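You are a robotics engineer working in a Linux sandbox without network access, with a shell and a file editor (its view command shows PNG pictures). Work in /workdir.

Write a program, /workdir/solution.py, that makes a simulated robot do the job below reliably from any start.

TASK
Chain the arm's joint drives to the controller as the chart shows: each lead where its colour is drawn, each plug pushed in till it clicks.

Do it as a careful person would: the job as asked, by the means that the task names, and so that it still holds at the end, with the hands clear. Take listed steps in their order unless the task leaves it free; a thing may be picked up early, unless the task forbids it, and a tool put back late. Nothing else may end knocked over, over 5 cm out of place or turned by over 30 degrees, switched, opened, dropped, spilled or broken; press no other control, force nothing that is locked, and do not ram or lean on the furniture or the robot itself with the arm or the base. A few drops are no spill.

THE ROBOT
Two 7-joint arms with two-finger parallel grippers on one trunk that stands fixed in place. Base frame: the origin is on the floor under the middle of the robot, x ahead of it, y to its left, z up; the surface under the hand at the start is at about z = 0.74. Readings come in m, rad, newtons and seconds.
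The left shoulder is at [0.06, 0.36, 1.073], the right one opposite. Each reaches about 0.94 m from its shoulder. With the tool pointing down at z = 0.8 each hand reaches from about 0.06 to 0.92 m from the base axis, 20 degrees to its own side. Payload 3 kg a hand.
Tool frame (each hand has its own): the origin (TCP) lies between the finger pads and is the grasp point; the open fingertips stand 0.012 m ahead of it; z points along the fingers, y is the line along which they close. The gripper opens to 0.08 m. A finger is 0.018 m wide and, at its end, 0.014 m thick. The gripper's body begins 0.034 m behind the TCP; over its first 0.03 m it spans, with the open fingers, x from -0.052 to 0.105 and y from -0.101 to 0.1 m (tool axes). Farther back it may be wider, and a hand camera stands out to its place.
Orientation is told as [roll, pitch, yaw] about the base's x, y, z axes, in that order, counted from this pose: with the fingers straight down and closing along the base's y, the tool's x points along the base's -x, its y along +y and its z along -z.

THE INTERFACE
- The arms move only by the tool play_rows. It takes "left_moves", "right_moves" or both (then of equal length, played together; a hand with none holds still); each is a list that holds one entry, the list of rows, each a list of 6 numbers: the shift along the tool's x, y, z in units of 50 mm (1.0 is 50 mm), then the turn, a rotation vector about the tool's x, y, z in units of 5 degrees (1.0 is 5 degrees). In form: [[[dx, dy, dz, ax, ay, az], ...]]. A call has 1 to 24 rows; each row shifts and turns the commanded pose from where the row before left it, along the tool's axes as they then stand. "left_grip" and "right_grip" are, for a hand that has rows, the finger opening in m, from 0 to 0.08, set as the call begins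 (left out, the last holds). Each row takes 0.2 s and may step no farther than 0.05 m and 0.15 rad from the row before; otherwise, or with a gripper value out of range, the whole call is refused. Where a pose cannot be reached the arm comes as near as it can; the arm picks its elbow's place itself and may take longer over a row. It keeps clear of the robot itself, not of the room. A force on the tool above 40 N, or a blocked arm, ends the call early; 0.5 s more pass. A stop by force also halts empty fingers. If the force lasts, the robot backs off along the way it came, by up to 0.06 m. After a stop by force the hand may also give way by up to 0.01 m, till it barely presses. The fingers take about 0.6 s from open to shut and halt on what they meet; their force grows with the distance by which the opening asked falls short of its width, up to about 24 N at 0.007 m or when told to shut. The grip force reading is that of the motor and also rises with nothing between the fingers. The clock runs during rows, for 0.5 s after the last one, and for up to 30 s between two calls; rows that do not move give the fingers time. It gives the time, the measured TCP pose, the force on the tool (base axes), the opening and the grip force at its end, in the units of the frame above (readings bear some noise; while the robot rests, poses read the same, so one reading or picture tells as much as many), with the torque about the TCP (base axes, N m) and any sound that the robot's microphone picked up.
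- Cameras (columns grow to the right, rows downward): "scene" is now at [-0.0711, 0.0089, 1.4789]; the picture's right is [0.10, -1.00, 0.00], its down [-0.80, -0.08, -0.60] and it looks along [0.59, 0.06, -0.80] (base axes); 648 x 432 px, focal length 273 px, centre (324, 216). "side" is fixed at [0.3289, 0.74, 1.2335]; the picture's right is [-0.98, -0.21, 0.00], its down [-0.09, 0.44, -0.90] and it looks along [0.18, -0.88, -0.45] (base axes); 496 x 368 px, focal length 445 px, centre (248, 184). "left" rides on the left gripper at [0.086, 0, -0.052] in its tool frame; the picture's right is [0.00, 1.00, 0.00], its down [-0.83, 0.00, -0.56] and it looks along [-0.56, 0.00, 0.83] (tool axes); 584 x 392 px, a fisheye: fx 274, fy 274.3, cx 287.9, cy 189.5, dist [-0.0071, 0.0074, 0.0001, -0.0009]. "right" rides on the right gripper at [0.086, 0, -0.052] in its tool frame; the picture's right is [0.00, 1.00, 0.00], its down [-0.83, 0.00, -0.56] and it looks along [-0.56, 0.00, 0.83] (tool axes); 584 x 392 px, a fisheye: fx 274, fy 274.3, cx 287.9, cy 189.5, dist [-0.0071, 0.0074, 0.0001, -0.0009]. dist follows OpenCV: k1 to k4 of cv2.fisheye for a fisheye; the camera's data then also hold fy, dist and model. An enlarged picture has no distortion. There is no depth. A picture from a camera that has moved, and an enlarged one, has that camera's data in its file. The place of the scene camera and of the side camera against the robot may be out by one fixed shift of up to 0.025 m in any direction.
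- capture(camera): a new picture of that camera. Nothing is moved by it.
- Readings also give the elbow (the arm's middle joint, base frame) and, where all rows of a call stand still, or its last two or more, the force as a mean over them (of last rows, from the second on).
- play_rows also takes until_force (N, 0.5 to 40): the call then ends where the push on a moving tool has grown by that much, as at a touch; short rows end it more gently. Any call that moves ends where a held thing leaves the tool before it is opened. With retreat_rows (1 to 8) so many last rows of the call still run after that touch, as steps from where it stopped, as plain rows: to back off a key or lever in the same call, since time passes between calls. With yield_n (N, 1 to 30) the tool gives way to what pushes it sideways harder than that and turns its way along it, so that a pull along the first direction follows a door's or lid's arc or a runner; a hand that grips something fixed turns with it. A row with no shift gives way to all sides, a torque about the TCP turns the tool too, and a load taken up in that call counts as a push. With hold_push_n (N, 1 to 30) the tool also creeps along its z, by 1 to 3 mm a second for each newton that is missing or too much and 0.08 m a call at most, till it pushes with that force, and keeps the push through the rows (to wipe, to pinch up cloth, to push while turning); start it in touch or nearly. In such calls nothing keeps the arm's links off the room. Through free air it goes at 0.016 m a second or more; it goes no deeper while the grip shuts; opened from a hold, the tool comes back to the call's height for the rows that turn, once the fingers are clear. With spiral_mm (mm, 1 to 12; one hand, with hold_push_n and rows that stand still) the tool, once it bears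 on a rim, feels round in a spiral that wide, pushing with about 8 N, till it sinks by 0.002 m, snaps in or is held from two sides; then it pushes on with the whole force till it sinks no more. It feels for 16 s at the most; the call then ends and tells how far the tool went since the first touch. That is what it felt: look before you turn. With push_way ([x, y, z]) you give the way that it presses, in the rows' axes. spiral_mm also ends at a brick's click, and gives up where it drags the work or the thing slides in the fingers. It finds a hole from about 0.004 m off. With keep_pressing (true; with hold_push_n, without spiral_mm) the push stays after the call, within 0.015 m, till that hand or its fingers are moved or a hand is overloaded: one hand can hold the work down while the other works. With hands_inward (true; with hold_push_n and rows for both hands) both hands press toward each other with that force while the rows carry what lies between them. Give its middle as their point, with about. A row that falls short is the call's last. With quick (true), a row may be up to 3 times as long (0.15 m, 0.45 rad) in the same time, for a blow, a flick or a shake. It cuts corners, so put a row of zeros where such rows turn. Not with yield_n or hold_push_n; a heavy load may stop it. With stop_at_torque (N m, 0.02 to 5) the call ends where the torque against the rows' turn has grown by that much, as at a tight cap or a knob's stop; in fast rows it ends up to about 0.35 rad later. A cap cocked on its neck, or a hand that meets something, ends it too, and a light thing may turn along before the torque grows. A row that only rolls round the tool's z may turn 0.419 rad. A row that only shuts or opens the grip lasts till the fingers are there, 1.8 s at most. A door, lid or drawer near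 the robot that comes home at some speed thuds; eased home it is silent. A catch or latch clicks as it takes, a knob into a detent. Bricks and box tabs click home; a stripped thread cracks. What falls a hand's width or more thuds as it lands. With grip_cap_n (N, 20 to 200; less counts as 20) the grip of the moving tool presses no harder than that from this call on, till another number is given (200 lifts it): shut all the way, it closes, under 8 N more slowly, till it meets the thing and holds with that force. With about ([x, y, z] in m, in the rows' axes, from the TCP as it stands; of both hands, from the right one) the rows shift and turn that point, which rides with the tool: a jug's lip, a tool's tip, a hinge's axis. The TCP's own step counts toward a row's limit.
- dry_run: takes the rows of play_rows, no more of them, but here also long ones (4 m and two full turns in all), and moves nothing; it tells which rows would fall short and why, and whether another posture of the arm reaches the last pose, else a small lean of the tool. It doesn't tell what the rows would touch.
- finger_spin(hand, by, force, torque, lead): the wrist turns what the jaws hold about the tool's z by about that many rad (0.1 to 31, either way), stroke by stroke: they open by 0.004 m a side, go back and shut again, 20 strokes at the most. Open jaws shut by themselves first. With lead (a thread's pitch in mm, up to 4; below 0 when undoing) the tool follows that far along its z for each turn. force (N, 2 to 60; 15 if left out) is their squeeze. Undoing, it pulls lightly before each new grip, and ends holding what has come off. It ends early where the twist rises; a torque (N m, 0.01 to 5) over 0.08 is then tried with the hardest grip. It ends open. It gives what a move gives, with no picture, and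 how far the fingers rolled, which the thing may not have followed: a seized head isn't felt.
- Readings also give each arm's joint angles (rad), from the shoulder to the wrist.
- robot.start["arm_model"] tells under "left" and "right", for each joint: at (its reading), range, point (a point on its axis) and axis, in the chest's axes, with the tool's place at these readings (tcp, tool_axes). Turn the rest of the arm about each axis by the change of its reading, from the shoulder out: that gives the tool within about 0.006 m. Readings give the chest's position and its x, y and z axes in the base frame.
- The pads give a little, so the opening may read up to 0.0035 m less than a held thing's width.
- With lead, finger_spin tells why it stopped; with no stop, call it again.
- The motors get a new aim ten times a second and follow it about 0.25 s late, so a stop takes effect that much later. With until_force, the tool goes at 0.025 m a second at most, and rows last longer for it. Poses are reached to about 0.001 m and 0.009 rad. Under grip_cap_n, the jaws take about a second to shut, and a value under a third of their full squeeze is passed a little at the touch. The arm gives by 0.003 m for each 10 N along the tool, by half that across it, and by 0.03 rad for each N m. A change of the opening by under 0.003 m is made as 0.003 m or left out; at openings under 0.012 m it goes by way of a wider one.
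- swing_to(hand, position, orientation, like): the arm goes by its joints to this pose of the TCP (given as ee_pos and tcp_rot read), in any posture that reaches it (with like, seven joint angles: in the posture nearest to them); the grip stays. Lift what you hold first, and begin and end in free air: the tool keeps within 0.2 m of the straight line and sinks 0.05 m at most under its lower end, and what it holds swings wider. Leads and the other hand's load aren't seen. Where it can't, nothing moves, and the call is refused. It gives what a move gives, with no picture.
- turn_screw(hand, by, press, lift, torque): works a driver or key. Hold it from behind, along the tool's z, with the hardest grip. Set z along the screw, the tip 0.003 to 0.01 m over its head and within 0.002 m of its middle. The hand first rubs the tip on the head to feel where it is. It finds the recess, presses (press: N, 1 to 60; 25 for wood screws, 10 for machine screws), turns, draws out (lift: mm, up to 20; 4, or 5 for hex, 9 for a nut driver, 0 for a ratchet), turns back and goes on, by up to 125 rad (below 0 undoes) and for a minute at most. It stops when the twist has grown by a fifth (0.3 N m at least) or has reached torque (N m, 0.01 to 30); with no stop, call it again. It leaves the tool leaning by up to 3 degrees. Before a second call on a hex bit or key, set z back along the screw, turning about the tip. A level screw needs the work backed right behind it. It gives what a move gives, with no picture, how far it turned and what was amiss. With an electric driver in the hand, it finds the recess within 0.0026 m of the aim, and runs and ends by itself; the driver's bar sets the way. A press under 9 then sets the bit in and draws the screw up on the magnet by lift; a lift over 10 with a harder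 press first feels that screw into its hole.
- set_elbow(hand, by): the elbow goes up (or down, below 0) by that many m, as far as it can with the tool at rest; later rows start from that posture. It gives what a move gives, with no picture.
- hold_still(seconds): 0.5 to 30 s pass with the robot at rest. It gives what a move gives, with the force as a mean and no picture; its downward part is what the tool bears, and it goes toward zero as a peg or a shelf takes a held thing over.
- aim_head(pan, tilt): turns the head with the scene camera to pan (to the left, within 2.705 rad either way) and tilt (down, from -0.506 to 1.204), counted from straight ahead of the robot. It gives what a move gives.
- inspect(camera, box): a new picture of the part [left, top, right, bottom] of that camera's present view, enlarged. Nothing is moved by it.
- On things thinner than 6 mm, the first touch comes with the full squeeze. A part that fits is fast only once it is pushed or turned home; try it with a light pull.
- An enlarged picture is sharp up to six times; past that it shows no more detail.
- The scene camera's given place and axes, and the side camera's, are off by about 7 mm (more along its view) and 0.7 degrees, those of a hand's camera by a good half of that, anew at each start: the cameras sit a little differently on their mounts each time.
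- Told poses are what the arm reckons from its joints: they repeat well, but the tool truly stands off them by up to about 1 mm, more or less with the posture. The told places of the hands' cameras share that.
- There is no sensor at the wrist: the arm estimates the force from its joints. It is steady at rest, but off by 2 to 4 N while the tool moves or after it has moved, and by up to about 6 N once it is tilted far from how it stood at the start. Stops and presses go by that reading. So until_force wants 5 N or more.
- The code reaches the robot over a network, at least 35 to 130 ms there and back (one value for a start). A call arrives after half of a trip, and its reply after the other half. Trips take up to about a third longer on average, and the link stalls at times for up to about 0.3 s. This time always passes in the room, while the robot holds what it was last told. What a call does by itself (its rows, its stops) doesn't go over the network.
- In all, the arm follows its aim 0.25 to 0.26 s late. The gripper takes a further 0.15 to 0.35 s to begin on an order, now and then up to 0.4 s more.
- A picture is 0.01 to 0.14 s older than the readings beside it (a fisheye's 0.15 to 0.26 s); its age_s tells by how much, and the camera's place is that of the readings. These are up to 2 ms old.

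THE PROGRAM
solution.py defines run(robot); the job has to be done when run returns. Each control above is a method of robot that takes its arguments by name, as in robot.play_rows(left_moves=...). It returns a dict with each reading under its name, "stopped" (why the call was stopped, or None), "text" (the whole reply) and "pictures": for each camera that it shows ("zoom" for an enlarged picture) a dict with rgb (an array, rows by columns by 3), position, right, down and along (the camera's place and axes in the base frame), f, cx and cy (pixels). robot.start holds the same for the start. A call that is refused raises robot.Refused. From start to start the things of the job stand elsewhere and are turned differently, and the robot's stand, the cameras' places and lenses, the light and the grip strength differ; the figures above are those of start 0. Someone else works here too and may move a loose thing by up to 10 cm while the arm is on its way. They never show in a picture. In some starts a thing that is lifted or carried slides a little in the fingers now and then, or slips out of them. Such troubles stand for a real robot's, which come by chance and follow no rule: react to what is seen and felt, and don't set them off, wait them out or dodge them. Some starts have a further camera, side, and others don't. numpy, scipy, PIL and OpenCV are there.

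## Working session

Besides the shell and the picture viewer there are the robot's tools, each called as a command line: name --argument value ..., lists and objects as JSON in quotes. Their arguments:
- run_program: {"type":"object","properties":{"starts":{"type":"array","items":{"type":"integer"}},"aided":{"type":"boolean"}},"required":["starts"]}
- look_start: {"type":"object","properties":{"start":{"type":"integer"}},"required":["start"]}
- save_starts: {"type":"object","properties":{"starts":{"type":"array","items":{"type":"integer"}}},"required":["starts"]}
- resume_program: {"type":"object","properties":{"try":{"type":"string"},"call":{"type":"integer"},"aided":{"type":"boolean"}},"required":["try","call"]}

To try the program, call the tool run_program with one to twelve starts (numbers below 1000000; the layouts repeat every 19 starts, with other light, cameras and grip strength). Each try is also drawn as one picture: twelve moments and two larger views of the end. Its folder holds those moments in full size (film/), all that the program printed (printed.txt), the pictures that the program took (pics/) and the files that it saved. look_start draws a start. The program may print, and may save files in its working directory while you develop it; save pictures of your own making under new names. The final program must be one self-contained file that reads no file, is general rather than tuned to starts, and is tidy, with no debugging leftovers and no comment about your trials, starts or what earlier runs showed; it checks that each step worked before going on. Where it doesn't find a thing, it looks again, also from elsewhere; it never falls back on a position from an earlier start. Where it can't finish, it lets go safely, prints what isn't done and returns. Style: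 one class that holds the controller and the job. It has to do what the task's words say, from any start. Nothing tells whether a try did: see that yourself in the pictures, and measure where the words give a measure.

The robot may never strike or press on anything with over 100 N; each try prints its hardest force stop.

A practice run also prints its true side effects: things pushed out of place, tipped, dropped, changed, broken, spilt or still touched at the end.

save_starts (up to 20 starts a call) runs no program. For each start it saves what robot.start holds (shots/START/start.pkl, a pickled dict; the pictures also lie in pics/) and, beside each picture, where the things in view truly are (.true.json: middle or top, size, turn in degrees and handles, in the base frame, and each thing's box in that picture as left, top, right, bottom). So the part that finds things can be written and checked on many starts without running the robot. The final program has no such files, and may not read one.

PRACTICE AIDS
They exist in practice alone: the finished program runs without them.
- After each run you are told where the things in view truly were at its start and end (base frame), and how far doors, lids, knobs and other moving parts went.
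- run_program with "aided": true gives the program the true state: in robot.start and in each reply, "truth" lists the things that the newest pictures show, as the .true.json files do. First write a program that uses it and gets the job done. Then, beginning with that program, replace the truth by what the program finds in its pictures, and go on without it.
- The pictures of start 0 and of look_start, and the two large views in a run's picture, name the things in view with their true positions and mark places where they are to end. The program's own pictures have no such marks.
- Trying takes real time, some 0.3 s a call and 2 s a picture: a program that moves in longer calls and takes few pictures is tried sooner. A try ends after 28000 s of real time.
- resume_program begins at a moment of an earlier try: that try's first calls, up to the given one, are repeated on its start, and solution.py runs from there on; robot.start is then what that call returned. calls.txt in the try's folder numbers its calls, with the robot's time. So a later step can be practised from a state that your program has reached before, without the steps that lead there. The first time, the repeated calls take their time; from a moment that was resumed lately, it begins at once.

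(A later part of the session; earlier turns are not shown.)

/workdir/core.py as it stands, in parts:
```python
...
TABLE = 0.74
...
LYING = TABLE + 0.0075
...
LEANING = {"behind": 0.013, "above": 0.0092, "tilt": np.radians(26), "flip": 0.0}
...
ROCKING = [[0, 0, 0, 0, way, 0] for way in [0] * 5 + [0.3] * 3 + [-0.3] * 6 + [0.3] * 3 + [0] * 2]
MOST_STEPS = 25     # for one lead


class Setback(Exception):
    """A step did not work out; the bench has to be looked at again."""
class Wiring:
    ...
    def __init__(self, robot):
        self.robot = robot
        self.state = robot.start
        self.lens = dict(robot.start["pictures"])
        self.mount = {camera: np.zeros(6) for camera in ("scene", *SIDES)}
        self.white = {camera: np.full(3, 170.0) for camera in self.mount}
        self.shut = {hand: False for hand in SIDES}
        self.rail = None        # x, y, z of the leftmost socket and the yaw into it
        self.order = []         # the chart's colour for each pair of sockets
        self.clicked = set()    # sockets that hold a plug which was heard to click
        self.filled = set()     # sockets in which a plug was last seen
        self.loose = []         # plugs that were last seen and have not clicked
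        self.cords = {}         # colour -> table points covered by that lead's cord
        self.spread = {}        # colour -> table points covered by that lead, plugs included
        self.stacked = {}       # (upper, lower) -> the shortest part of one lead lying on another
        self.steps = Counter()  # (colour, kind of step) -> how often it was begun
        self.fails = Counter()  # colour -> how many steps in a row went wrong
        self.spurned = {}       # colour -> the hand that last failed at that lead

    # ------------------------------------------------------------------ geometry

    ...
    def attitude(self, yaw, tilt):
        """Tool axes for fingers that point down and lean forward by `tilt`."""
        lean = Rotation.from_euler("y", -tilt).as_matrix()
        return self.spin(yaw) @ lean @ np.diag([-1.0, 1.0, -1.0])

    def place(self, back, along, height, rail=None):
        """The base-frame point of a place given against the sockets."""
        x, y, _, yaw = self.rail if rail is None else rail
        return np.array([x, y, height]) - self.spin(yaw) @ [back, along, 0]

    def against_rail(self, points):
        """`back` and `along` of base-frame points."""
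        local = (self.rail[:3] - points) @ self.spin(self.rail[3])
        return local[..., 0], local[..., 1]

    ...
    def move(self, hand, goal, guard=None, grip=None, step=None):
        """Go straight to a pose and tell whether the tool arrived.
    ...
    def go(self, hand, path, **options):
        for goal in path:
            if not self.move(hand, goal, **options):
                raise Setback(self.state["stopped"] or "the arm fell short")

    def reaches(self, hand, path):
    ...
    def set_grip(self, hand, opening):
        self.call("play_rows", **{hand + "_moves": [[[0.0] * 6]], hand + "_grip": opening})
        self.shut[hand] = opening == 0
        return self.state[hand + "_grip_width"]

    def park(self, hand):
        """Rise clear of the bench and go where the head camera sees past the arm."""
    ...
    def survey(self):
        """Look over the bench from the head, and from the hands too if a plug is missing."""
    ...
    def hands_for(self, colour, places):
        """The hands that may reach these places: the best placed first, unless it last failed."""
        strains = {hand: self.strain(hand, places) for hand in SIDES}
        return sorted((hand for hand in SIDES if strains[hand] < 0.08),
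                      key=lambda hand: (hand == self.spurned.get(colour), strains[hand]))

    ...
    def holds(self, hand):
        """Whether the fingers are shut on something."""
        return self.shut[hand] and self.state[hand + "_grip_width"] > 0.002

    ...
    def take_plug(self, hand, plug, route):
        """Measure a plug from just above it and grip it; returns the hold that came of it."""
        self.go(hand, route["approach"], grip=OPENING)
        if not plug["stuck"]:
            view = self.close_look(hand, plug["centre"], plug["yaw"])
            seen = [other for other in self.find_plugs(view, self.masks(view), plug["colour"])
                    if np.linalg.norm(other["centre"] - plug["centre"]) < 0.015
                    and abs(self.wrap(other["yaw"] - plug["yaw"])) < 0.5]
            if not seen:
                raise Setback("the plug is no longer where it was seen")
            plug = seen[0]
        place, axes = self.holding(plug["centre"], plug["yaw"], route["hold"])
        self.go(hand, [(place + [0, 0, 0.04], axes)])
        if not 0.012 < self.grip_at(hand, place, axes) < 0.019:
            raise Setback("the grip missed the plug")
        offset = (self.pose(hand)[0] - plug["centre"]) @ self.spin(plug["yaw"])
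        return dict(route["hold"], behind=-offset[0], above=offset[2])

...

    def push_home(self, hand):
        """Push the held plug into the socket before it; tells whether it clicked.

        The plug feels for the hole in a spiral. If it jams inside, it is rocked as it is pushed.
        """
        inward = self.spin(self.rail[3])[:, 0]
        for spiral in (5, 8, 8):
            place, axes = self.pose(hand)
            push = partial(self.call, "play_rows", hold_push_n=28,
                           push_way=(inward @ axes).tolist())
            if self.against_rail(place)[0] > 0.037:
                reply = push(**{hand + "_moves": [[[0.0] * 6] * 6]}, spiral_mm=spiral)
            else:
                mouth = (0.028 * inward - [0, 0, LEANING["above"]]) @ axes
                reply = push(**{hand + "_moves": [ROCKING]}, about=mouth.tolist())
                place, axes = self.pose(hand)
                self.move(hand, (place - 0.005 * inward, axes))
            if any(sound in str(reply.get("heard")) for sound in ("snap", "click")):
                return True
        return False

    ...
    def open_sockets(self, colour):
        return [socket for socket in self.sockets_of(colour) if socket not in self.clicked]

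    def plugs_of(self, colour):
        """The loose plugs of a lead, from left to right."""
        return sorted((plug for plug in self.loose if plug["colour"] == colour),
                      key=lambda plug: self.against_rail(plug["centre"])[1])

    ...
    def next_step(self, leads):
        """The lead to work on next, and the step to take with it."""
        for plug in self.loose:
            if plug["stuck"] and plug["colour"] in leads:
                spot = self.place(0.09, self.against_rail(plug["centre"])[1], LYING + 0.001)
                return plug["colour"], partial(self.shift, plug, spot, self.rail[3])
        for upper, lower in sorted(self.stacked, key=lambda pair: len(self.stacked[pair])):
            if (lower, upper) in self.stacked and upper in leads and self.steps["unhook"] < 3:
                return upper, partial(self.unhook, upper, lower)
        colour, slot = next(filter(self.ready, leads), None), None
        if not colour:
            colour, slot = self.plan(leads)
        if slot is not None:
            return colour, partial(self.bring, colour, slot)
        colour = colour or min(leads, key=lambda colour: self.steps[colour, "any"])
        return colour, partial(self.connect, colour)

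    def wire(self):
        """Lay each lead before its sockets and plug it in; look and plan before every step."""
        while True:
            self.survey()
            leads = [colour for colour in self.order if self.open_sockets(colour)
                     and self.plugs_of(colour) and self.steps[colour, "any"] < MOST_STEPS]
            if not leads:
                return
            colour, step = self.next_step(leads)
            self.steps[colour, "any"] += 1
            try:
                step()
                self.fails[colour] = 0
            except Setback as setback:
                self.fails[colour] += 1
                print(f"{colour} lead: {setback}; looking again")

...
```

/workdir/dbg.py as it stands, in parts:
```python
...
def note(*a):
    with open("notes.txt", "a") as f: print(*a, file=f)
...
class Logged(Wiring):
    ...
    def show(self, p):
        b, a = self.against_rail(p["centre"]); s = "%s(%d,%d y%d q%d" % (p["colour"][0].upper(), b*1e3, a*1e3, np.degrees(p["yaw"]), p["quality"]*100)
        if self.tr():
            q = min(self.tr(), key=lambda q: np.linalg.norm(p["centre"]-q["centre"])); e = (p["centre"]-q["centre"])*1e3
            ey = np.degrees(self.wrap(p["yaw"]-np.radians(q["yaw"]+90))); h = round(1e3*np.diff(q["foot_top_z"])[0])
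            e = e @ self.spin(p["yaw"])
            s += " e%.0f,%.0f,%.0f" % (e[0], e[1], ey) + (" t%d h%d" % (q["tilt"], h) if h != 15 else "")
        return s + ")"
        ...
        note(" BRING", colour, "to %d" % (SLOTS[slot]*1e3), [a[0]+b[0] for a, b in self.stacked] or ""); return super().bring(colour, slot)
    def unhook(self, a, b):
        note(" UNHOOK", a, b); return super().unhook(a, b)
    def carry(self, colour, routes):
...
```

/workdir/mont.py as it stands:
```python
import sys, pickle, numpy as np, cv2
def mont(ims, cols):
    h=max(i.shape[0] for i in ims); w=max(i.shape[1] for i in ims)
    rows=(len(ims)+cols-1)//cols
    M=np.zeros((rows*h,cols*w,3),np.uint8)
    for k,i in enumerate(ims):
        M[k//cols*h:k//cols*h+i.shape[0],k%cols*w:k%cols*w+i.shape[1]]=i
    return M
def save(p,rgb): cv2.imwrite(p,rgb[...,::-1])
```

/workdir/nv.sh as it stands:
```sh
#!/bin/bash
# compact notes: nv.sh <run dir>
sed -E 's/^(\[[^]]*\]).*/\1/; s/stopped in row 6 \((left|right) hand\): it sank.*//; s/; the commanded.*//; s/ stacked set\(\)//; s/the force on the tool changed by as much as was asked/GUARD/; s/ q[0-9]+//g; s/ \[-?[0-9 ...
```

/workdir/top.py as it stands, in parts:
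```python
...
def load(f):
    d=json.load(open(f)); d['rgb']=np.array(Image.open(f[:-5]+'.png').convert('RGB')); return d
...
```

View /workdir/view/m1.png

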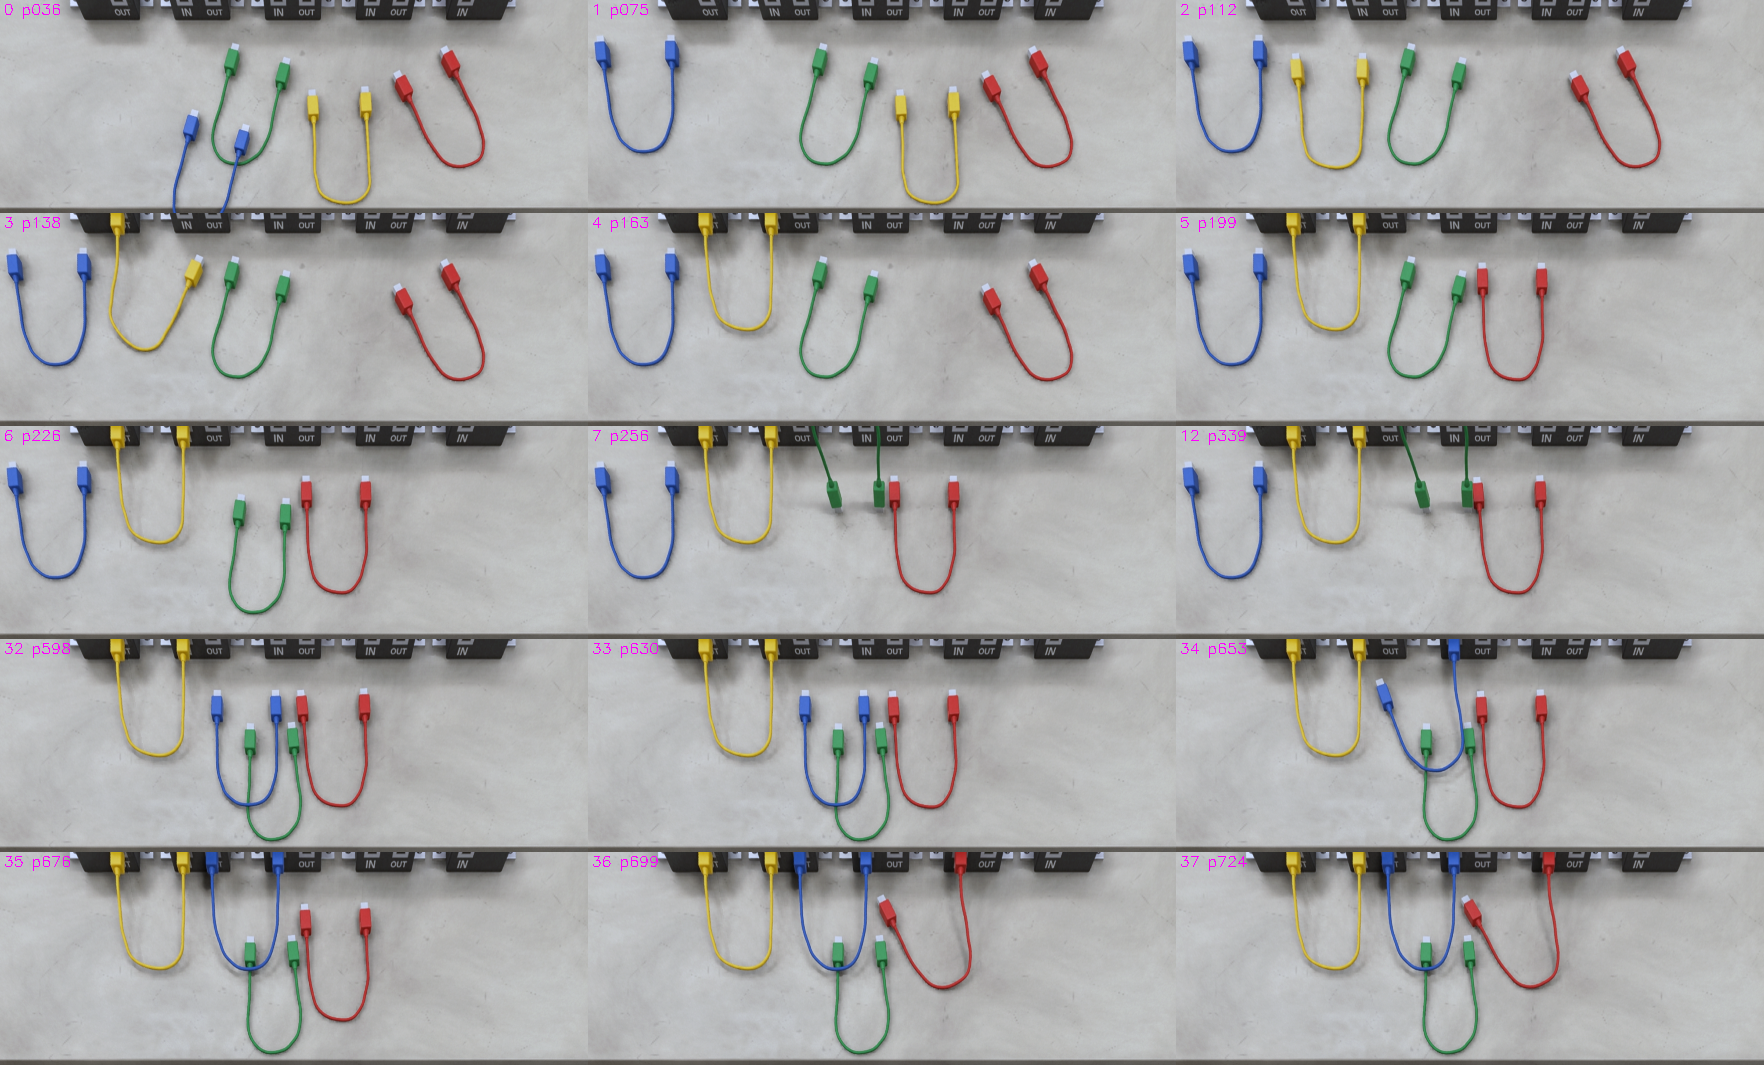

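```bash
cd /workdir && cat > patch6.py <<'EOF'
s=open('core.py').read()
def rep(a,b):
    global s
    assert s.count(a)==1,(s.count(a),a)
    s=s.replace(a,b)
rep('''MOST_STEPS = 25     # for one lead
''','''MOST_STEPS = 15     # for one lead, while no further plug goes in
''')
rep('''        self.spurned = {}       # colour -> the hand that last failed at that lead
''','''        self.spurned = {}       # colour -> the hand that last failed at that lead
        self.elusive = None     # the plug that a hand's camera last failed to find in its place
''')
rep('''            if not seen:
                raise Setback("the plug is no longer where it was seen")
''','''            if not seen:
                self.elusive = plug
                raise Setback("the plug is no longer where it was seen")
''')
rep('''    def push_home(self, hand):
''','''    def lay_flat(self, plug):
        """Draw a plug that stands on its tip away from the drives, on which its lead leans."""
        sight = plug["eye"] - plug["centre"]
        back, along = self.against_rail(plug["centre"] + sight * 0.02 / sight[2])
        axes = self.attitude(self.rail[3], LEANING["tilt"])
        path = [(self.place(back + away, along, TABLE + rise), axes)
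                for away, rise in ((0.02, 0.24), (0.05, 0.06), (0.0, 0.03), (0.1, 0.02))]
        hands = self.hands_for(plug["colour"], [place for place, _ in path])
        hand = next((hand for hand in hands if self.reaches(hand, path)), None)
        if not hand:
            raise Setback("no hand can take the plug")
        try:
            self.go(hand, path[:2], grip=0.05)
            self.move(hand, path[2], guard=8)
            self.set_grip(hand, 0.0)
            if not self.holds(hand):
                raise Setback("the grip missed the plug")
            self.move(hand, path[3], guard=10)
        finally:
            self.set_grip(hand, 0.05)
            self.park(hand)

    def push_home(self, hand):
''')
rep('''        for plug in self.loose:
            if plug["stuck"] and plug["colour"] in leads:
                spot = self.place(0.09, self.against_rail(plug["centre"])[1], LYING + 0.001)
                return plug["colour"], partial(self.shift, plug, spot, self.rail[3])
''','''        elusive, self.elusive = self.elusive, None
        for plug in (plug for plug in self.loose if plug["colour"] in leads):
            if plug["stuck"]:
                spot = self.place(0.09, self.against_rail(plug["centre"])[1], LYING + 0.001)
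                return plug["colour"], partial(self.shift, plug, spot, self.rail[3])
            if elusive and np.linalg.norm(plug["centre"] - elusive["centre"]) < 0.008:
                return plug["colour"], partial(self.lay_flat, plug)
''')
rep('''        while True:
            self.survey()
            leads = [colour for colour in self.order if self.open_sockets(colour)
                     and self.plugs_of(colour) and self.steps[colour, "any"] < MOST_STEPS]
            if not leads:
                return
            colour, step = self.next_step(leads)
            self.steps[colour, "any"] += 1
''','''        most, spent = 0, Counter()
        while True:
            self.survey()
            if len(self.clicked) > most:
                most, spent = len(self.clicked), Counter()
            leads = [colour for colour in self.order if self.open_sockets(colour)
                     and self.plugs_of(colour) and spent[colour] < MOST_STEPS]
            if not leads:
                return
            colour, step = self.next_step(leads)
            spent[colour] += 1
            self.steps[colour, "any"] += 1
''')
open('core.py','w').write(s)
s=open('dbg.py').read()
rep('''    def unhook(self, a, b):
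''','''    def lay_flat(self, plug):
        note(" LAYFLAT", self.show(plug)); return super().lay_flat(plug)
    def unhook(self, a, b):
''')
open('dbg.py','w').write(s)
EOF
python patch6.py && cat > mkres.py <<'EOF'
# build a practice solution.py that skips calibration (for resume_program): mkres.py <run dir> "<clicked>"
import sys,pickle
c=pickle.load(open(sys.argv[1]+'/calib.pkl','rb'))
s=open('core.py').read()+open('dbg.py').read()+f'''
from numpy import array
class Resumed(Logged):
    def measure_rail(self): self.__dict__.update({c!r}); self.clicked = set({sys.argv[2]})
    def read_chart(self): pass
def run(robot):
    try: Resumed(robot).run()
    except Exception: note(_tb.format_exc()); raise
'''
open('solution.py','w').write(s)
EOF
python mkres.py runs/024_start10 "[0,1]" && python -c "import solution"; awk 'length>100' core.py; awk '$4=="inspect"{c++; if(c==3)printf "%s(%ss) ",$1,$2; next}{c=0}' runs/024_start10/calls.txt | cut -c1-200
```

```text
9(9.0s) 31(39.4s) 62(98.5s) 92(156.7s) 114(186.2s) 137(220.8s) 168(281.1s) 193(322.5s) 221(364.6s) 232(380.4s) 244(397.0s) 255(411.4s) 267(428.3s) 298(486.4s) 309(501.1s) 321(517.8s) 332(533.7s) 344(5
```

resume_program --try "024_start10" --call 221 --aided true

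```text
start 10: the program crashed; ended at 368 s after 7 calls; force stops 0; side effects: none; picture: runs/025_start10/film.png
truly, at the start (base frame, m): network lead middle [0.471, -0.059, 0.743]; network plug middle [0.564, -0.012, 0.747], turned -87.0 degrees; network plug middle [0.569, -0.096, 0.747], turned -87.0 degrees; network lead middle [0.429, 0.168, 0.743]; network plug middle [0.533, 0.181, 0.747], turned -106.0 degrees; network plug middle [0.51, 0.101, 0.747], turned -106.0 degrees; network lead middle [0.53, -0.238, 0.743]; network plug middle [0.596, -0.156, 0.747], turned -62.0 degrees; network plug middle [0.635, -0.231, 0.747], turned -62.0 degrees; network lead middle [0.534, 0.102, 0.743]; network plug middle [0.638, 0.117, 0.747], turned -105.0 degrees; network plug middle [0.616, 0.036, 0.747], turned -105.0 degrees
truly, at the end (base frame, m): network lead middle [0.601, 0.237, 0.761]; network plug middle [0.696, 0.288, 0.774], turned -90.0 degrees; network plug middle [0.696, 0.187, 0.774], turned -90.0 degrees; network lead middle [0.555, 0.403, 0.743]; network plug middle [0.65, 0.462, 0.747], turned -85.0 degrees; network plug middle [0.651, 0.352, 0.747], turned -90.0 degrees; network lead middle [0.532, -0.051, 0.743]; network plug middle [0.628, -0.002, 0.747], turned -88.0 degrees; network plug middle [0.628, -0.095, 0.747], turned -88.0 degrees; network lead middle [0.603, 0.063, 0.862]; network plug middle [0.607, 0.091, 0.766], turned -90.0 degrees; network plug middle [0.609, 0.022, 0.766], turned -91.0 degrees
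Traceback (most recent call last):
  File "solution.py", line 1319, in run
    try: Resumed(robot).run()
         ~~~~~~~~~~~~~~~~~~^^
  File "solution.py", line 1207, in run
    self.measure_rail()
    ~~~~~~~~~~~~~~~~~^^
  File "solution.py", line 1316, in measure_rail
    -0.00310765])}, 'white': {'scene': array([189.2243 , 167.93755, 141.87793], dtype=float32), 'left': array([216.91272, 206.09006, 182.656  ], dtype=float32), 'right': array([188.73286, 179.40967, 158.29079], dtype=float32)}, 'rail': array([ 0.7122787 ,  0.28751748,  0.77479823, -0.00093254]), 'order': ['yellow', 'blue', 'red', 'green']}); self.clicked = set([0,1])
                                                                                      ^^^^^^^
NameError: name 'float32' is not defined. Did you mean: 'float'?
```

```bash
cd /workdir && sed -i 's/^from numpy import array$/from numpy import array, float32/' mkres.py && python mkres.py runs/024_start10 "[0,1]" && python -c "import solution"
```

```text
(no output)
```

resume_program --try "024_start10" --call 221 --aided true

```text
start 10: the program ran to its end; ended at 776 s after 255 calls; force stops 0; side effects: none; picture: runs/026_start10/film.png
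truly, at the start (base frame, m): network lead middle [0.471, -0.059, 0.743]; network plug middle [0.564, -0.012, 0.747], turned -87.0 degrees; network plug middle [0.569, -0.096, 0.747], turned -87.0 degrees; network lead middle [0.429, 0.168, 0.743]; network plug middle [0.533, 0.181, 0.747], turned -106.0 degrees; network plug middle [0.51, 0.101, 0.747], turned -106.0 degrees; network lead middle [0.53, -0.238, 0.743]; network plug middle [0.596, -0.156, 0.747], turned -62.0 degrees; network plug middle [0.635, -0.231, 0.747], turned -62.0 degrees; network lead middle [0.534, 0.102, 0.743]; network plug middle [0.638, 0.117, 0.747], turned -105.0 degrees; network plug middle [0.616, 0.036, 0.747], turned -105.0 degrees
truly, at the end (base frame, m): network lead middle [0.601, 0.237, 0.761]; network plug middle [0.696, 0.288, 0.774], turned -90.0 degrees; network plug middle [0.696, 0.187, 0.774], turned -90.0 degrees; network lead middle [0.601, 0.092, 0.76]; network plug middle [0.696, 0.143, 0.774], turned -90.0 degrees; network plug middle [0.696, 0.042, 0.774], turned -90.0 degrees; network lead middle [0.602, -0.053, 0.759]; network plug middle [0.696, -0.002, 0.774], turned -90.0 degrees; network plug middle [0.696, -0.103, 0.774], turned -90.0 degrees; network lead middle [0.601, -0.196, 0.768]; network plug middle [0.696, -0.248, 0.774], turned 90.0 degrees; network plug middle [0.696, -0.147, 0.774], turned 89.0 degrees
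All leads are plugged in.
```

```bash
cd /workdir; cp core.py core_v6.py; cat > nv2.sh <<'EOF'
#!/bin/bash
# only the unusual steps of a run
./nv.sh $1 900 | sed -E 's/\| take [a-z]+ [A-Z]\([^)]*\)//; s/ j6 [-0-9.]*//; s/ w 0.01[56][0-9]*//g; s/ z 0.75[0-9]*//; s/ along [-+0-9.]* z [-+0-9.]*//; s/\[0.0[^]]*\]//; s/ r [0-9]+s\]/]/; s/; looking again//; s/\| +\|/|/g; s/( \| d[lr]){3,}/ | d../g' | grep -v '^calib' | grep -vE '^\[[0-9]+s\] SEAT [A-Z]\([^)]*\) in [0-9] *\| push True back [0-9.]* *$' | cut -c1-${2:-240}
EOF
chmod +x nv2.sh; ./nv2.sh runs/026_start10; grep -i -m3 "snap" runs/026_start10/calls.log | cut -c1-700; python top.py runs/026_start10 ":9" 3
```

```text
[368s] BRING green to 485 | no route | no route SHIFT G(80,265 y0 e3,24,-2) | to [190. 365.]  w 0.025 z 0.8479 | PRINT green lead: the plug is no longer where it was seen
[384s] LAYFLAT G(80,265 y0 e4,24,-1) | ! | stopped in row 5: GUARD | miss right [0.512 0.022 0.76 ] err [63.7 | 0.1 | 9.7] {'guard': 10} [0.407, 0.73, 0.206, 1.915, -1.316, 0.374, 1.758]
[408s] BRING green to 195 | no route | cord right [ 75. 189.] b200 moved 1.3 DRAG z0.7533
[441s] BRING green to 485 ['gr'] | cord right [108. 128.] b242 moved 1.7 hang 0.193 w 0.0029
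[537s] SEAT R(68,281 y25) in 4  | ! | ! play_rows t=565.8 heard=snap None | push True back 26.9
[650s] BRING blue to 195 | cord left [ 210. -113.] b236 moved 2.8
[776s] | PRINT All leads are plugged in.

12 9
```

View /workdir/runs/026_start10/film.png

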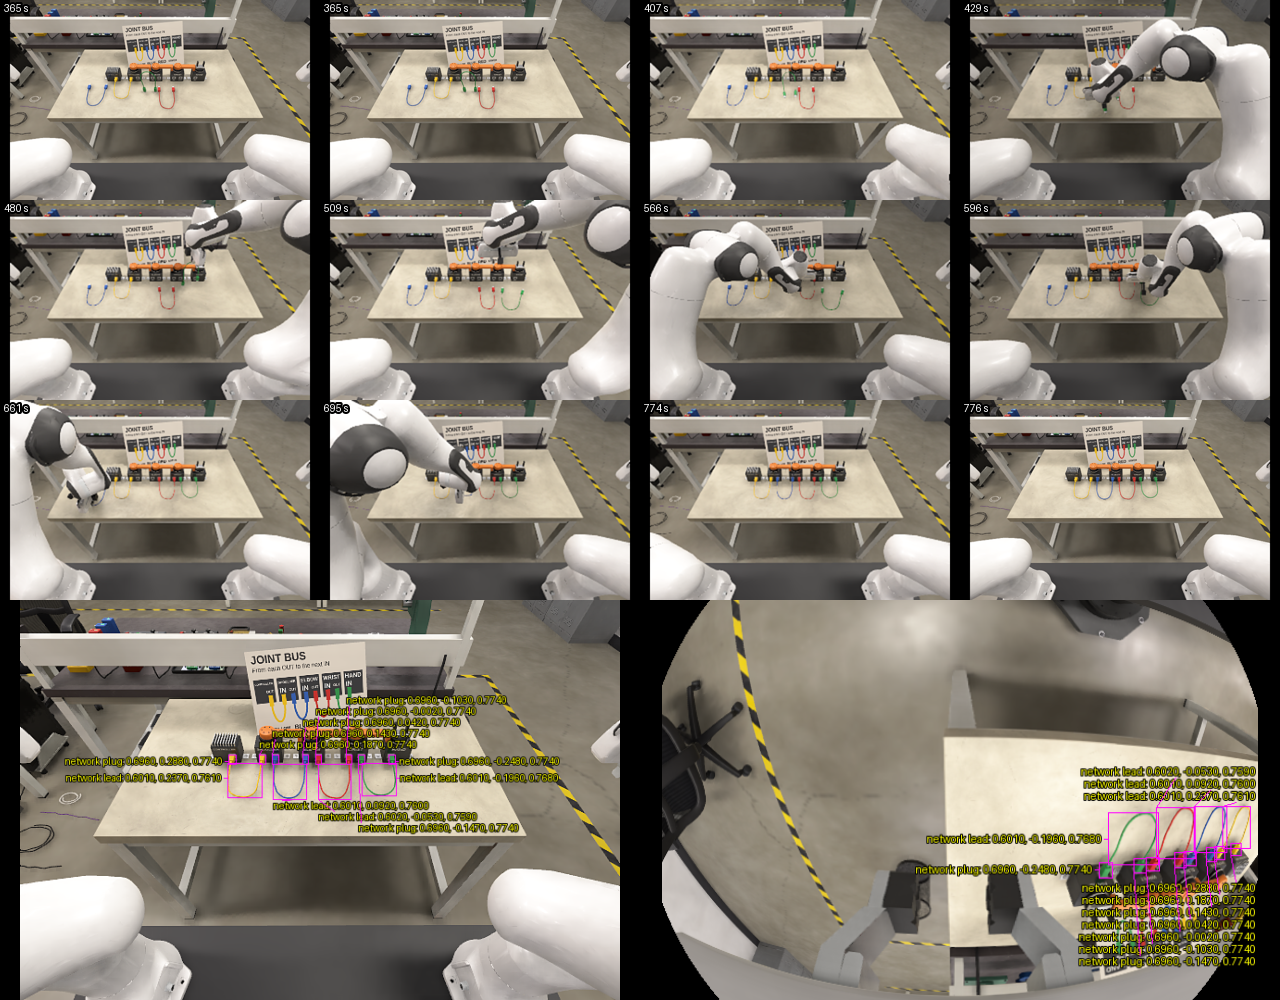

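```bash
cd /workdir && cat core.py dbg.py > solution.py && python -c "import solution"
```

```text
(no output)
```

run_program --starts '[1902,2857,3808,4759,5710,6661,7612,8563,9514,10465,11416,12367]'

```text
start 1902: the program ran to its end; ended at 608 s after 364 calls; force stops 0; side effects: none; picture: runs/027_start1902/film.png
truly, at the start (base frame, m): network lead middle [0.539, -0.009, 0.743]; network plug middle [0.643, -0.026, 0.747], turned -123.0 degrees; network plug middle [0.597, -0.096, 0.747], turned -123.0 degrees; network lead middle [0.49, 0.29, 0.743]; network plug middle [0.595, 0.28, 0.747], turned -119.0 degrees; network plug middle [0.553, 0.206, 0.747], turned -119.0 degrees; network lead middle [0.422, -0.065, 0.743]; network plug middle [0.528, -0.067, 0.747], turned -115.0 degrees; network plug middle [0.492, -0.144, 0.747], turned -115.0 degrees; network lead middle [0.541, 0.132, 0.743]; network plug middle [0.645, 0.121, 0.747], turned -120.0 degrees; network plug middle [0.604, 0.048, 0.747], turned -119.0 degrees
truly, at the end (base frame, m): network lead middle [0.602, 0.238, 0.759]; network plug middle [0.696, 0.288, 0.774], turned -90.0 degrees; network plug middle [0.696, 0.187, 0.774], turned -90.0 degrees; network lead middle [0.601, 0.092, 0.76]; network plug middle [0.696, 0.143, 0.774], turned -90.0 degrees; network plug middle [0.696, 0.042, 0.774], turned -90.0 degrees; network lead middle [0.601, -0.053, 0.76]; network plug middle [0.696, -0.002, 0.774], turned -89.0 degrees; network plug middle [0.696, -0.103, 0.774], turned -90.0 degrees; network lead middle [0.602, -0.197, 0.761]; network plug middle [0.696, -0.147, 0.774], turned -90.0 degrees; network plug middle [0.696, -0.248, 0.774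], turned -90.0 degrees
All leads are plugged in.

start 2857: the program ran to its end; ended at 698 s after 402 calls; force stops 0; side effects: none; picture: runs/027_start2857/film.png
truly, at the start (base frame, m): network lead middle [0.316, -0.072, 0.743]; network plug middle [0.421, -0.078, 0.747], turned -117.0 degrees; network plug middle [0.383, -0.153, 0.747], turned -117.0 degrees; network lead middle [0.309, 0.253, 0.743]; network plug middle [0.408, 0.289, 0.747], turned -94.0 degrees; network plug middle [0.403, 0.205, 0.747], turned -94.0 degrees; network lead middle [0.352, -0.344, 0.743]; network plug middle [0.42, -0.263, 0.747], turned -64.0 degrees; network plug middle [0.457, -0.338, 0.747], turned -64.0 degrees; network lead middle [0.305, 0.107, 0.743]; network plug middle [0.409, 0.098, 0.747], turned -118.0 degrees; network plug middle [0.369, 0.024, 0.747], turned -118.0 degrees; wiring chart middle [0.753, 0.037, 0.873], turned -79.0 degrees
truly, at the end (base frame, m): network lead middle [0.401, 0.188, 0.761]; network plug middle [0.496, 0.238, 0.774], turned -90.0 degrees; network plug middle [0.496, 0.137, 0.774], turned -90.0 degrees; network lead middle [0.401, 0.042, 0.76]; network plug middle [0.496, 0.093, 0.774], turned -90.0 degrees; network plug middle [0.496, -0.008, 0.774], turned -90.0 degrees; network lead middle [0.401, -0.103, 0.76]; network plug middle [0.496, -0.052, 0.774], turned -90.0 degrees; network plug middle [0.496, -0.153, 0.774], turned -90.0 degrees; network lead middle [0.401, -0.247, 0.762]; network plug middle [0.496, -0.197, 0.775], turned -91.0 degrees; network plug middle [0.496, -0.298, 0.774], turned -89.0 degrees
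All leads are plugged in.

start 3808: the program ran to its end; ended at 702 s after 401 calls; force stops 0; side effects: none; picture: runs/027_start3808/film.png
truly, at the start (base frame, m): network lead middle [0.4, -0.153, 0.744]; network plug middle [0.507, -0.114, 0.747], turned -105.0 degrees; network plug middle [0.484, -0.195, 0.747], turned -106.0 degrees; network lead middle [0.306, 0.141, 0.744]; network plug middle [0.407, 0.171, 0.747], turned -97.0 degrees; network plug middle [0.397, 0.088, 0.748], turned -96.0 degrees; network lead middle [0.265, -0.206, 0.743]; network plug middle [0.36, -0.16, 0.748], turned -88.0 degrees; network plug middle [0.363, -0.243, 0.747], turned -87.0 degrees; network lead middle [0.385, 0.06, 0.743]; network plug middle [0.488, 0.08, 0.747], turned -102.0 degrees; network plug middle [0.47, -0.002, 0.747], turned -102.0 degrees; wiring chart middle [0.756, -0.102, 0.873], turned -93.0 degrees
truly, at the end (base frame, m): network lead middle [0.455, 0.117, 0.761]; network plug middle [0.546, 0.188, 0.774], turned -90.0 degrees; network plug middle [0.546, 0.087, 0.774], turned -90.0 degrees; network lead middle [0.451, -0.007, 0.76]; network plug middle [0.546, 0.043, 0.774], turned -90.0 degrees; network plug middle [0.546, -0.058, 0.774], turned -90.0 degrees; network lead middle [0.451, -0.153, 0.762]; network plug middle [0.546, -0.102, 0.774], turned -90.0 degrees; network plug middle [0.546, -0.203, 0.775], turned -90.0 degrees; network lead middle [0.452, -0.296, 0.76]; network plug middle [0.546, -0.247, 0.774], turned -90.0 degrees; network plug middle [0.546, -0.347, 0.774], turned -90.0 degrees
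All leads are plugged in.

start 4759: the program ran to its end; ended at 681 s after 400 calls; force stops 0; side effects: none; picture: runs/027_start4759/film.png
truly, at the start (base frame, m): network lead middle [0.459, -0.122, 0.743]; network plug middle [0.557, -0.084, 0.747], turned -92.0 degrees; network plug middle [0.553, -0.168, 0.747], turned -93.0 degrees; network lead middle [0.354, 0.021, 0.743]; network plug middle [0.452, 0.061, 0.748], turned -91.0 degrees; network plug middle [0.45, -0.023, 0.747], turned -91.0 degrees; network lead middle [0.383, -0.176, 0.745]; network plug middle [0.485, -0.151, 0.748], turned -101.0 degrees; network plug middle [0.47, -0.234, 0.747], turned -99.0 degrees; network lead middle [0.463, 0.066, 0.743]; network plug middle [0.552, 0.122, 0.747], turned -81.0 degrees; network plug middle [0.565, 0.039, 0.747], turned -81.0 degrees; wiring chart middle [0.871, -0.056, 0.873], turned -85.0 degrees
truly, at the end (base frame, m): network lead middle [0.502, 0.138, 0.76]; network plug middle [0.596, 0.188, 0.774], turned -90.0 degrees; network plug middle [0.596, 0.087, 0.774], turned -90.0 degrees; network lead middle [0.501, -0.008, 0.76]; network plug middle [0.596, 0.043, 0.774], turned -89.0 degrees; network plug middle [0.596, -0.058, 0.774], turned -91.0 degrees; network lead middle [0.501, -0.152, 0.76]; network plug middle [0.596, -0.102, 0.774], turned -90.0 degrees; network plug middle [0.596, -0.203, 0.774], turned -91.0 degrees; network lead middle [0.502, -0.297, 0.761]; network plug middle [0.596, -0.247, 0.774], turned -90.0 degrees; network plug middle [0.596, -0.348, 0.774], turned -90.0 degrees
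All leads are plugged in.

start 5710: the program ran to its end; ended at 609 s after 364 calls; force stops 0; side effects: none; picture: runs/027_start5710/film.png
truly, at the start (base frame, m): network lead middle [0.471, -0.059, 0.743]; network plug middle [0.564, -0.012, 0.747], turned -87.0 degrees; network plug middle [0.569, -0.095, 0.747], turned -87.0 degrees; network lead middle [0.429, 0.168, 0.743]; network plug middle [0.533, 0.182, 0.747], turned -106.0 degrees; network plug middle [0.51, 0.101, 0.747], turned -106.0 degrees; network lead middle [0.53, -0.238, 0.743]; network plug middle [0.596, -0.156, 0.747], turned -62.0 degrees; network plug middle [0.635, -0.23, 0.747], turned -62.0 degrees; network lead middle [0.534, 0.102, 0.743]; network plug middle [0.638, 0.117, 0.747], turned -105.0 degrees; network plug middle [0.616, 0.036, 0.747], turned -105.0 degrees
truly, at the end (base frame, m): network lead middle [0.601, 0.238, 0.761]; network plug middle [0.696, 0.288, 0.775], turned -90.0 degrees; network plug middle [0.696, 0.187, 0.774], turned -90.0 degrees; network lead middle [0.601, 0.093, 0.761]; network plug middle [0.696, 0.143, 0.774], turned -90.0 degrees; network plug middle [0.696, 0.042, 0.774], turned -90.0 degrees; network lead middle [0.601, -0.053, 0.761]; network plug middle [0.696, -0.002, 0.774], turned -90.0 degrees; network plug middle [0.696, -0.103, 0.774], turned -90.0 degrees; network lead middle [0.602, -0.197, 0.761]; network plug middle [0.696, -0.147, 0.774], turned -90.0 degrees; network plug middle [0.696, -0.248, 0.774], turned -90.0 degrees
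All leads are plugged in.

start 6661: the program ran to its end; ended at 640 s after 366 calls; force stops 0; side effects: none; picture: runs/027_start6661/film.png
truly, at the start (base frame, m): network lead middle [0.513, -0.091, 0.743]; network plug middle [0.609, -0.048, 0.747], turned -89.0 degrees; network plug middle [0.61, -0.132, 0.747], turned -89.0 degrees; network lead middle [0.506, 0.29, 0.743]; network plug middle [0.593, 0.35, 0.747], turned -79.0 degrees; network plug middle [0.609, 0.268, 0.747], turned -79.0 degrees; network lead middle [0.48, -0.292, 0.743]; network plug middle [0.533, -0.202, 0.747], turned -54.0 degrees; network plug middle [0.583, -0.27, 0.747], turned -54.0 degrees; network lead middle [0.499, 0.115, 0.743]; network plug middle [0.603, 0.132, 0.747], turned -104.0 degrees; network plug middle [0.583, 0.05, 0.747], turned -104.0 degrees; wiring chart middle [0.931, 0.132, 0.873], turned -91.0 degrees
truly, at the end (base frame, m): network lead middle [0.552, 0.238, 0.76]; network plug middle [0.646, 0.288, 0.774], turned -90.0 degrees; network plug middle [0.646, 0.187, 0.774], turned -90.0 degrees; network lead middle [0.551, 0.093, 0.76]; network plug middle [0.646, 0.143, 0.774], turned -90.0 degrees; network plug middle [0.646, 0.042, 0.774], turned -90.0 degrees; network lead middle [0.551, -0.053, 0.761]; network plug middle [0.646, -0.002, 0.774], turned -90.0 degrees; network plug middle [0.646, -0.103, 0.775], turned -89.0 degrees; network lead middle [0.551, -0.197, 0.762]; network plug middle [0.646, -0.146, 0.774], turned -90.0 degrees; network plug middle [0.646, -0.248, 0.775], turned -90.0 degrees
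All leads are plugged in.

start 7612: the program ran to its end; ended at 679 s after 397 calls; force stops 0; side effects: none; picture: runs/027_start7612/film.png
truly, at the start (base frame, m): network lead middle [0.463, -0.03, 0.743]; network plug middle [0.566, -0.048, 0.747], turned -123.0 degrees; network plug middle [0.52, -0.118, 0.747], turned -123.0 degrees; network lead middle [0.426, 0.159, 0.745]; network plug middle [0.489, 0.244, 0.747], turned -59.0 degrees; network plug middle [0.53, 0.172, 0.748], turned -60.0 degrees; network lead middle [0.432, -0.292, 0.743]; network plug middle [0.51, -0.221, 0.747], turned -71.0 degrees; network plug middle [0.537, -0.3, 0.747], turned -71.0 degrees; network lead middle [0.47, 0.089, 0.743]; network plug middle [0.571, 0.117, 0.747], turned -96.0 degrees; network plug middle [0.56, 0.034, 0.747], turned -98.0 degrees; wiring chart middle [0.874, -0.068, 0.873], turned -106.0 degrees
truly, at the end (base frame, m): network lead middle [0.552, 0.188, 0.759]; network plug middle [0.646, 0.238, 0.774], turned -90.0 degrees; network plug middle [0.646, 0.137, 0.774], turned -90.0 degrees; network lead middle [0.551, 0.043, 0.76]; network plug middle [0.646, 0.093, 0.774], turned -90.0 degrees; network plug middle [0.646, -0.008, 0.774], turned -90.0 degrees; network lead middle [0.551, -0.102, 0.76]; network plug middle [0.646, -0.052, 0.774], turned -90.0 degrees; network plug middle [0.646, -0.153, 0.774], turned -90.0 degrees; network lead middle [0.552, -0.247, 0.76]; network plug middle [0.646, -0.197, 0.774], turned -90.0 degrees; network plug middle [0.646, -0.298, 0.774], turned -90.0 degrees
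All leads are plugged in.

start 8563: the program ran to its end; ended at 670 s after 390 calls; force stops 0; side effects: none; picture: runs/027_start8563/film.png
truly, at the start (base frame, m): network lead middle [0.455, 0.057, 0.745]; network plug middle [0.553, 0.094, 0.747], turned -93.0 degrees; network plug middle [0.549, 0.01, 0.747], turned -93.0 degrees; network lead middle [0.466, 0.267, 0.743]; network plug middle [0.551, 0.33, 0.747], turned -77.0 degrees; network plug middle [0.57, 0.248, 0.747], turned -77.0 degrees; network lead middle [0.423, -0.215, 0.743]; network plug middle [0.522, -0.18, 0.747], turned -94.0 degrees; network plug middle [0.516, -0.264, 0.747], turned -94.0 degrees; network lead middle [0.477, 0.082, 0.743]; network plug middle [0.562, 0.138, 0.747], turned -84.0 degrees; network plug middle [0.583, 0.054, 0.747], turned -82.0 degrees; wiring chart middle [0.864, 0.07, 0.873], turned -94.0 degrees
truly, at the end (base frame, m): network lead middle [0.552, 0.238, 0.758]; network plug middle [0.646, 0.288, 0.774], turned -90.0 degrees; network plug middle [0.646, 0.187, 0.774], turned -90.0 degrees; network lead middle [0.552, 0.093, 0.759]; network plug middle [0.646, 0.143, 0.774], turned -90.0 degrees; network plug middle [0.646, 0.042, 0.774], turned -90.0 degrees; network lead middle [0.552, -0.052, 0.759]; network plug middle [0.646, -0.002, 0.774], turned -90.0 degrees; network plug middle [0.646, -0.102, 0.774], turned -90.0 degrees; network lead middle [0.552, -0.197, 0.761]; network plug middle [0.646, -0.147, 0.774], turned -90.0 degrees; network plug middle [0.646, -0.248, 0.774], turned -90.0 degrees
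All leads are plugged in.

start 9514: the program ran to its end; ended at 705 s after 412 calls; force stops 0; side effects: none; picture: runs/027_start9514/film.png
truly, at the start (base frame, m): network lead middle [0.419, 0.021, 0.743]; network plug middle [0.516, 0.063, 0.747], turned -90.0 degrees; network plug middle [0.515, -0.021, 0.747], turned -90.0 degrees; network lead middle [0.262, 0.306, 0.743]; network plug middle [0.352, 0.362, 0.747], turned -81.0 degrees; network plug middle [0.364, 0.279, 0.747], turned -81.0 degrees; network lead middle [0.339, -0.165, 0.743]; network plug middle [0.414, -0.092, 0.747], turned -70.0 degrees; network plug middle [0.444, -0.171, 0.747], turned -70.0 degrees; network lead middle [0.397, 0.237, 0.743]; network plug middle [0.488, 0.299, 0.747], turned -86.0 degrees; network plug middle [0.494, 0.215, 0.747], turned -86.0 degrees
truly, at the end (base frame, m): network lead middle [0.451, 0.338, 0.761]; network plug middle [0.546, 0.388, 0.774], turned -90.0 degrees; network plug middle [0.546, 0.287, 0.774], turned -90.0 degrees; network lead middle [0.451, 0.192, 0.761]; network plug middle [0.546, 0.244, 0.774], turned -92.0 degrees; network plug middle [0.546, 0.142, 0.774], turned -90.0 degrees; network lead middle [0.451, 0.048, 0.761]; network plug middle [0.546, 0.098, 0.774], turned -90.0 degrees; network plug middle [0.546, -0.003, 0.775], turned -90.0 degrees; network lead middle [0.453, -0.109, 0.761]; network plug middle [0.546, -0.047, 0.774], turned -90.0 degrees; network plug middle [0.546, -0.148, 0.774], turned -90.0 degrees
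All leads are plugged in.

start 10465: the program ran to its end; ended at 704 s after 398 calls; force stops 0; side effects: none; picture: runs/027_start10465/film.png
truly, at the start (base frame, m): network lead middle [0.403, -0.145, 0.743]; network plug middle [0.491, -0.088, 0.747], turned -81.0 degrees; network plug middle [0.505, -0.17, 0.747], turned -81.0 degrees; network lead middle [0.34, 0.176, 0.745]; network plug middle [0.436, 0.225, 0.747], turned -85.0 degrees; network plug middle [0.438, 0.136, 0.748], turned -89.0 degrees; network lead middle [0.38, -0.311, 0.743]; network plug middle [0.464, -0.247, 0.747], turned -77.0 degrees; network plug middle [0.483, -0.329, 0.747], turned -77.0 degrees; network lead middle [0.381, 0.086, 0.743]; network plug middle [0.485, 0.079, 0.747], turned -118.0 degrees; network plug middle [0.447, 0.003, 0.747], turned -118.0 degrees; wiring chart middle [0.754, 0.021, 0.873], turned -85.0 degrees
truly, at the end (base frame, m): network lead middle [0.451, 0.188, 0.762]; network plug middle [0.546, 0.238, 0.774], turned -90.0 degrees; network plug middle [0.546, 0.138, 0.774], turned -91.0 degrees; network lead middle [0.452, 0.042, 0.76]; network plug middle [0.546, 0.093, 0.774], turned -90.0 degrees; network plug middle [0.546, -0.008, 0.774], turned -90.0 degrees; network lead middle [0.451, -0.103, 0.76]; network plug middle [0.546, -0.052, 0.774], turned -90.0 degrees; network plug middle [0.546, -0.153, 0.774], turned -90.0 degrees; network lead middle [0.452, -0.247, 0.76]; network plug middle [0.546, -0.197, 0.774], turned -90.0 degrees; network plug middle [0.546, -0.298, 0.774], turned -90.0 degrees
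All leads are plugged in.

start 11416: the program ran to its end; ended at 658 s after 369 calls; force stops 0; side effects: none; picture: runs/027_start11416/film.png
truly, at the start (base frame, m): network lead middle [0.395, -0.09, 0.743]; network plug middle [0.455, -0.004, 0.747], turned -59.0 degrees; network plug middle [0.499, -0.076, 0.747], turned -59.0 degrees; network lead middle [0.355, 0.241, 0.743]; network plug middle [0.455, 0.275, 0.747], turned -95.0 degrees; network plug middle [0.448, 0.191, 0.747], turned -95.0 degrees; network lead middle [0.399, -0.263, 0.743]; network plug middle [0.463, -0.179, 0.747], turned -61.0 degrees; network plug middle [0.503, -0.253, 0.747], turned -61.0 degrees; network lead middle [0.405, 0.081, 0.743]; network plug middle [0.489, 0.144, 0.747], turned -76.0 degrees; network plug middle [0.509, 0.063, 0.747], turned -76.0 degrees; wiring chart middle [0.757, 0.137, 0.873], turned -94.0 degrees
truly, at the end (base frame, m): network lead middle [0.452, 0.238, 0.76]; network plug middle [0.546, 0.288, 0.774], turned -90.0 degrees; network plug middle [0.546, 0.187, 0.774], turned -90.0 degrees; network lead middle [0.451, 0.093, 0.76]; network plug middle [0.546, 0.143, 0.774], turned -90.0 degrees; network plug middle [0.546, 0.042, 0.774], turned -90.0 degrees; network lead middle [0.452, -0.053, 0.759]; network plug middle [0.546, -0.002, 0.774], turned -90.0 degrees; network plug middle [0.546, -0.103, 0.774], turned -90.0 degrees; network lead middle [0.452, -0.197, 0.761]; network plug middle [0.546, -0.147, 0.774], turned -90.0 degrees; network plug middle [0.546, -0.248, 0.775], turned -90.0 degrees
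All leads are plugged in.

start 12367: the program ran to its end; ended at 603 s after 365 calls; force stops 0; side effects: none; picture: runs/027_start12367/film.png
truly, at the start (base frame, m): network lead middle [0.416, -0.064, 0.743]; network plug middle [0.519, -0.047, 0.747], turned -104.0 degrees; network plug middle [0.499, -0.129, 0.747], turned -104.0 degrees; network lead middle [0.408, 0.203, 0.743]; network plug middle [0.466, 0.291, 0.747], turned -57.0 degrees; network plug middle [0.512, 0.22, 0.747], turned -57.0 degrees; network lead middle [0.447, -0.179, 0.743]; network plug middle [0.553, -0.179, 0.747], turned -113.0 degrees; network plug middle [0.519, -0.256, 0.747], turned -113.0 degrees; network lead middle [0.384, 0.094, 0.743]; network plug middle [0.487, 0.114, 0.747], turned -102.0 degrees; network plug middle [0.47, 0.032, 0.747], turned -102.0 degrees; wiring chart middle [0.856, 0.004, 0.873], turned -93.0 degrees
truly, at the end (base frame, m): network lead middle [0.501, 0.238, 0.76]; network plug middle [0.596, 0.288, 0.774], turned -90.0 degrees; network plug middle [0.596, 0.187, 0.774], turned -90.0 degrees; network lead middle [0.502, 0.092, 0.759]; network plug middle [0.596, 0.143, 0.774], turned -90.0 degrees; network plug middle [0.596, 0.042, 0.774], turned -90.0 degrees; network lead middle [0.502, -0.052, 0.759]; network plug middle [0.596, -0.002, 0.774], turned -90.0 degrees; network plug middle [0.596, -0.103, 0.774], turned -90.0 degrees; network lead middle [0.502, -0.197, 0.76]; network plug middle [0.596, -0.147, 0.774], turned -90.0 degrees; network plug middle [0.596, -0.248, 0.774], turned -90.0 degrees
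All leads are plugged in.
```

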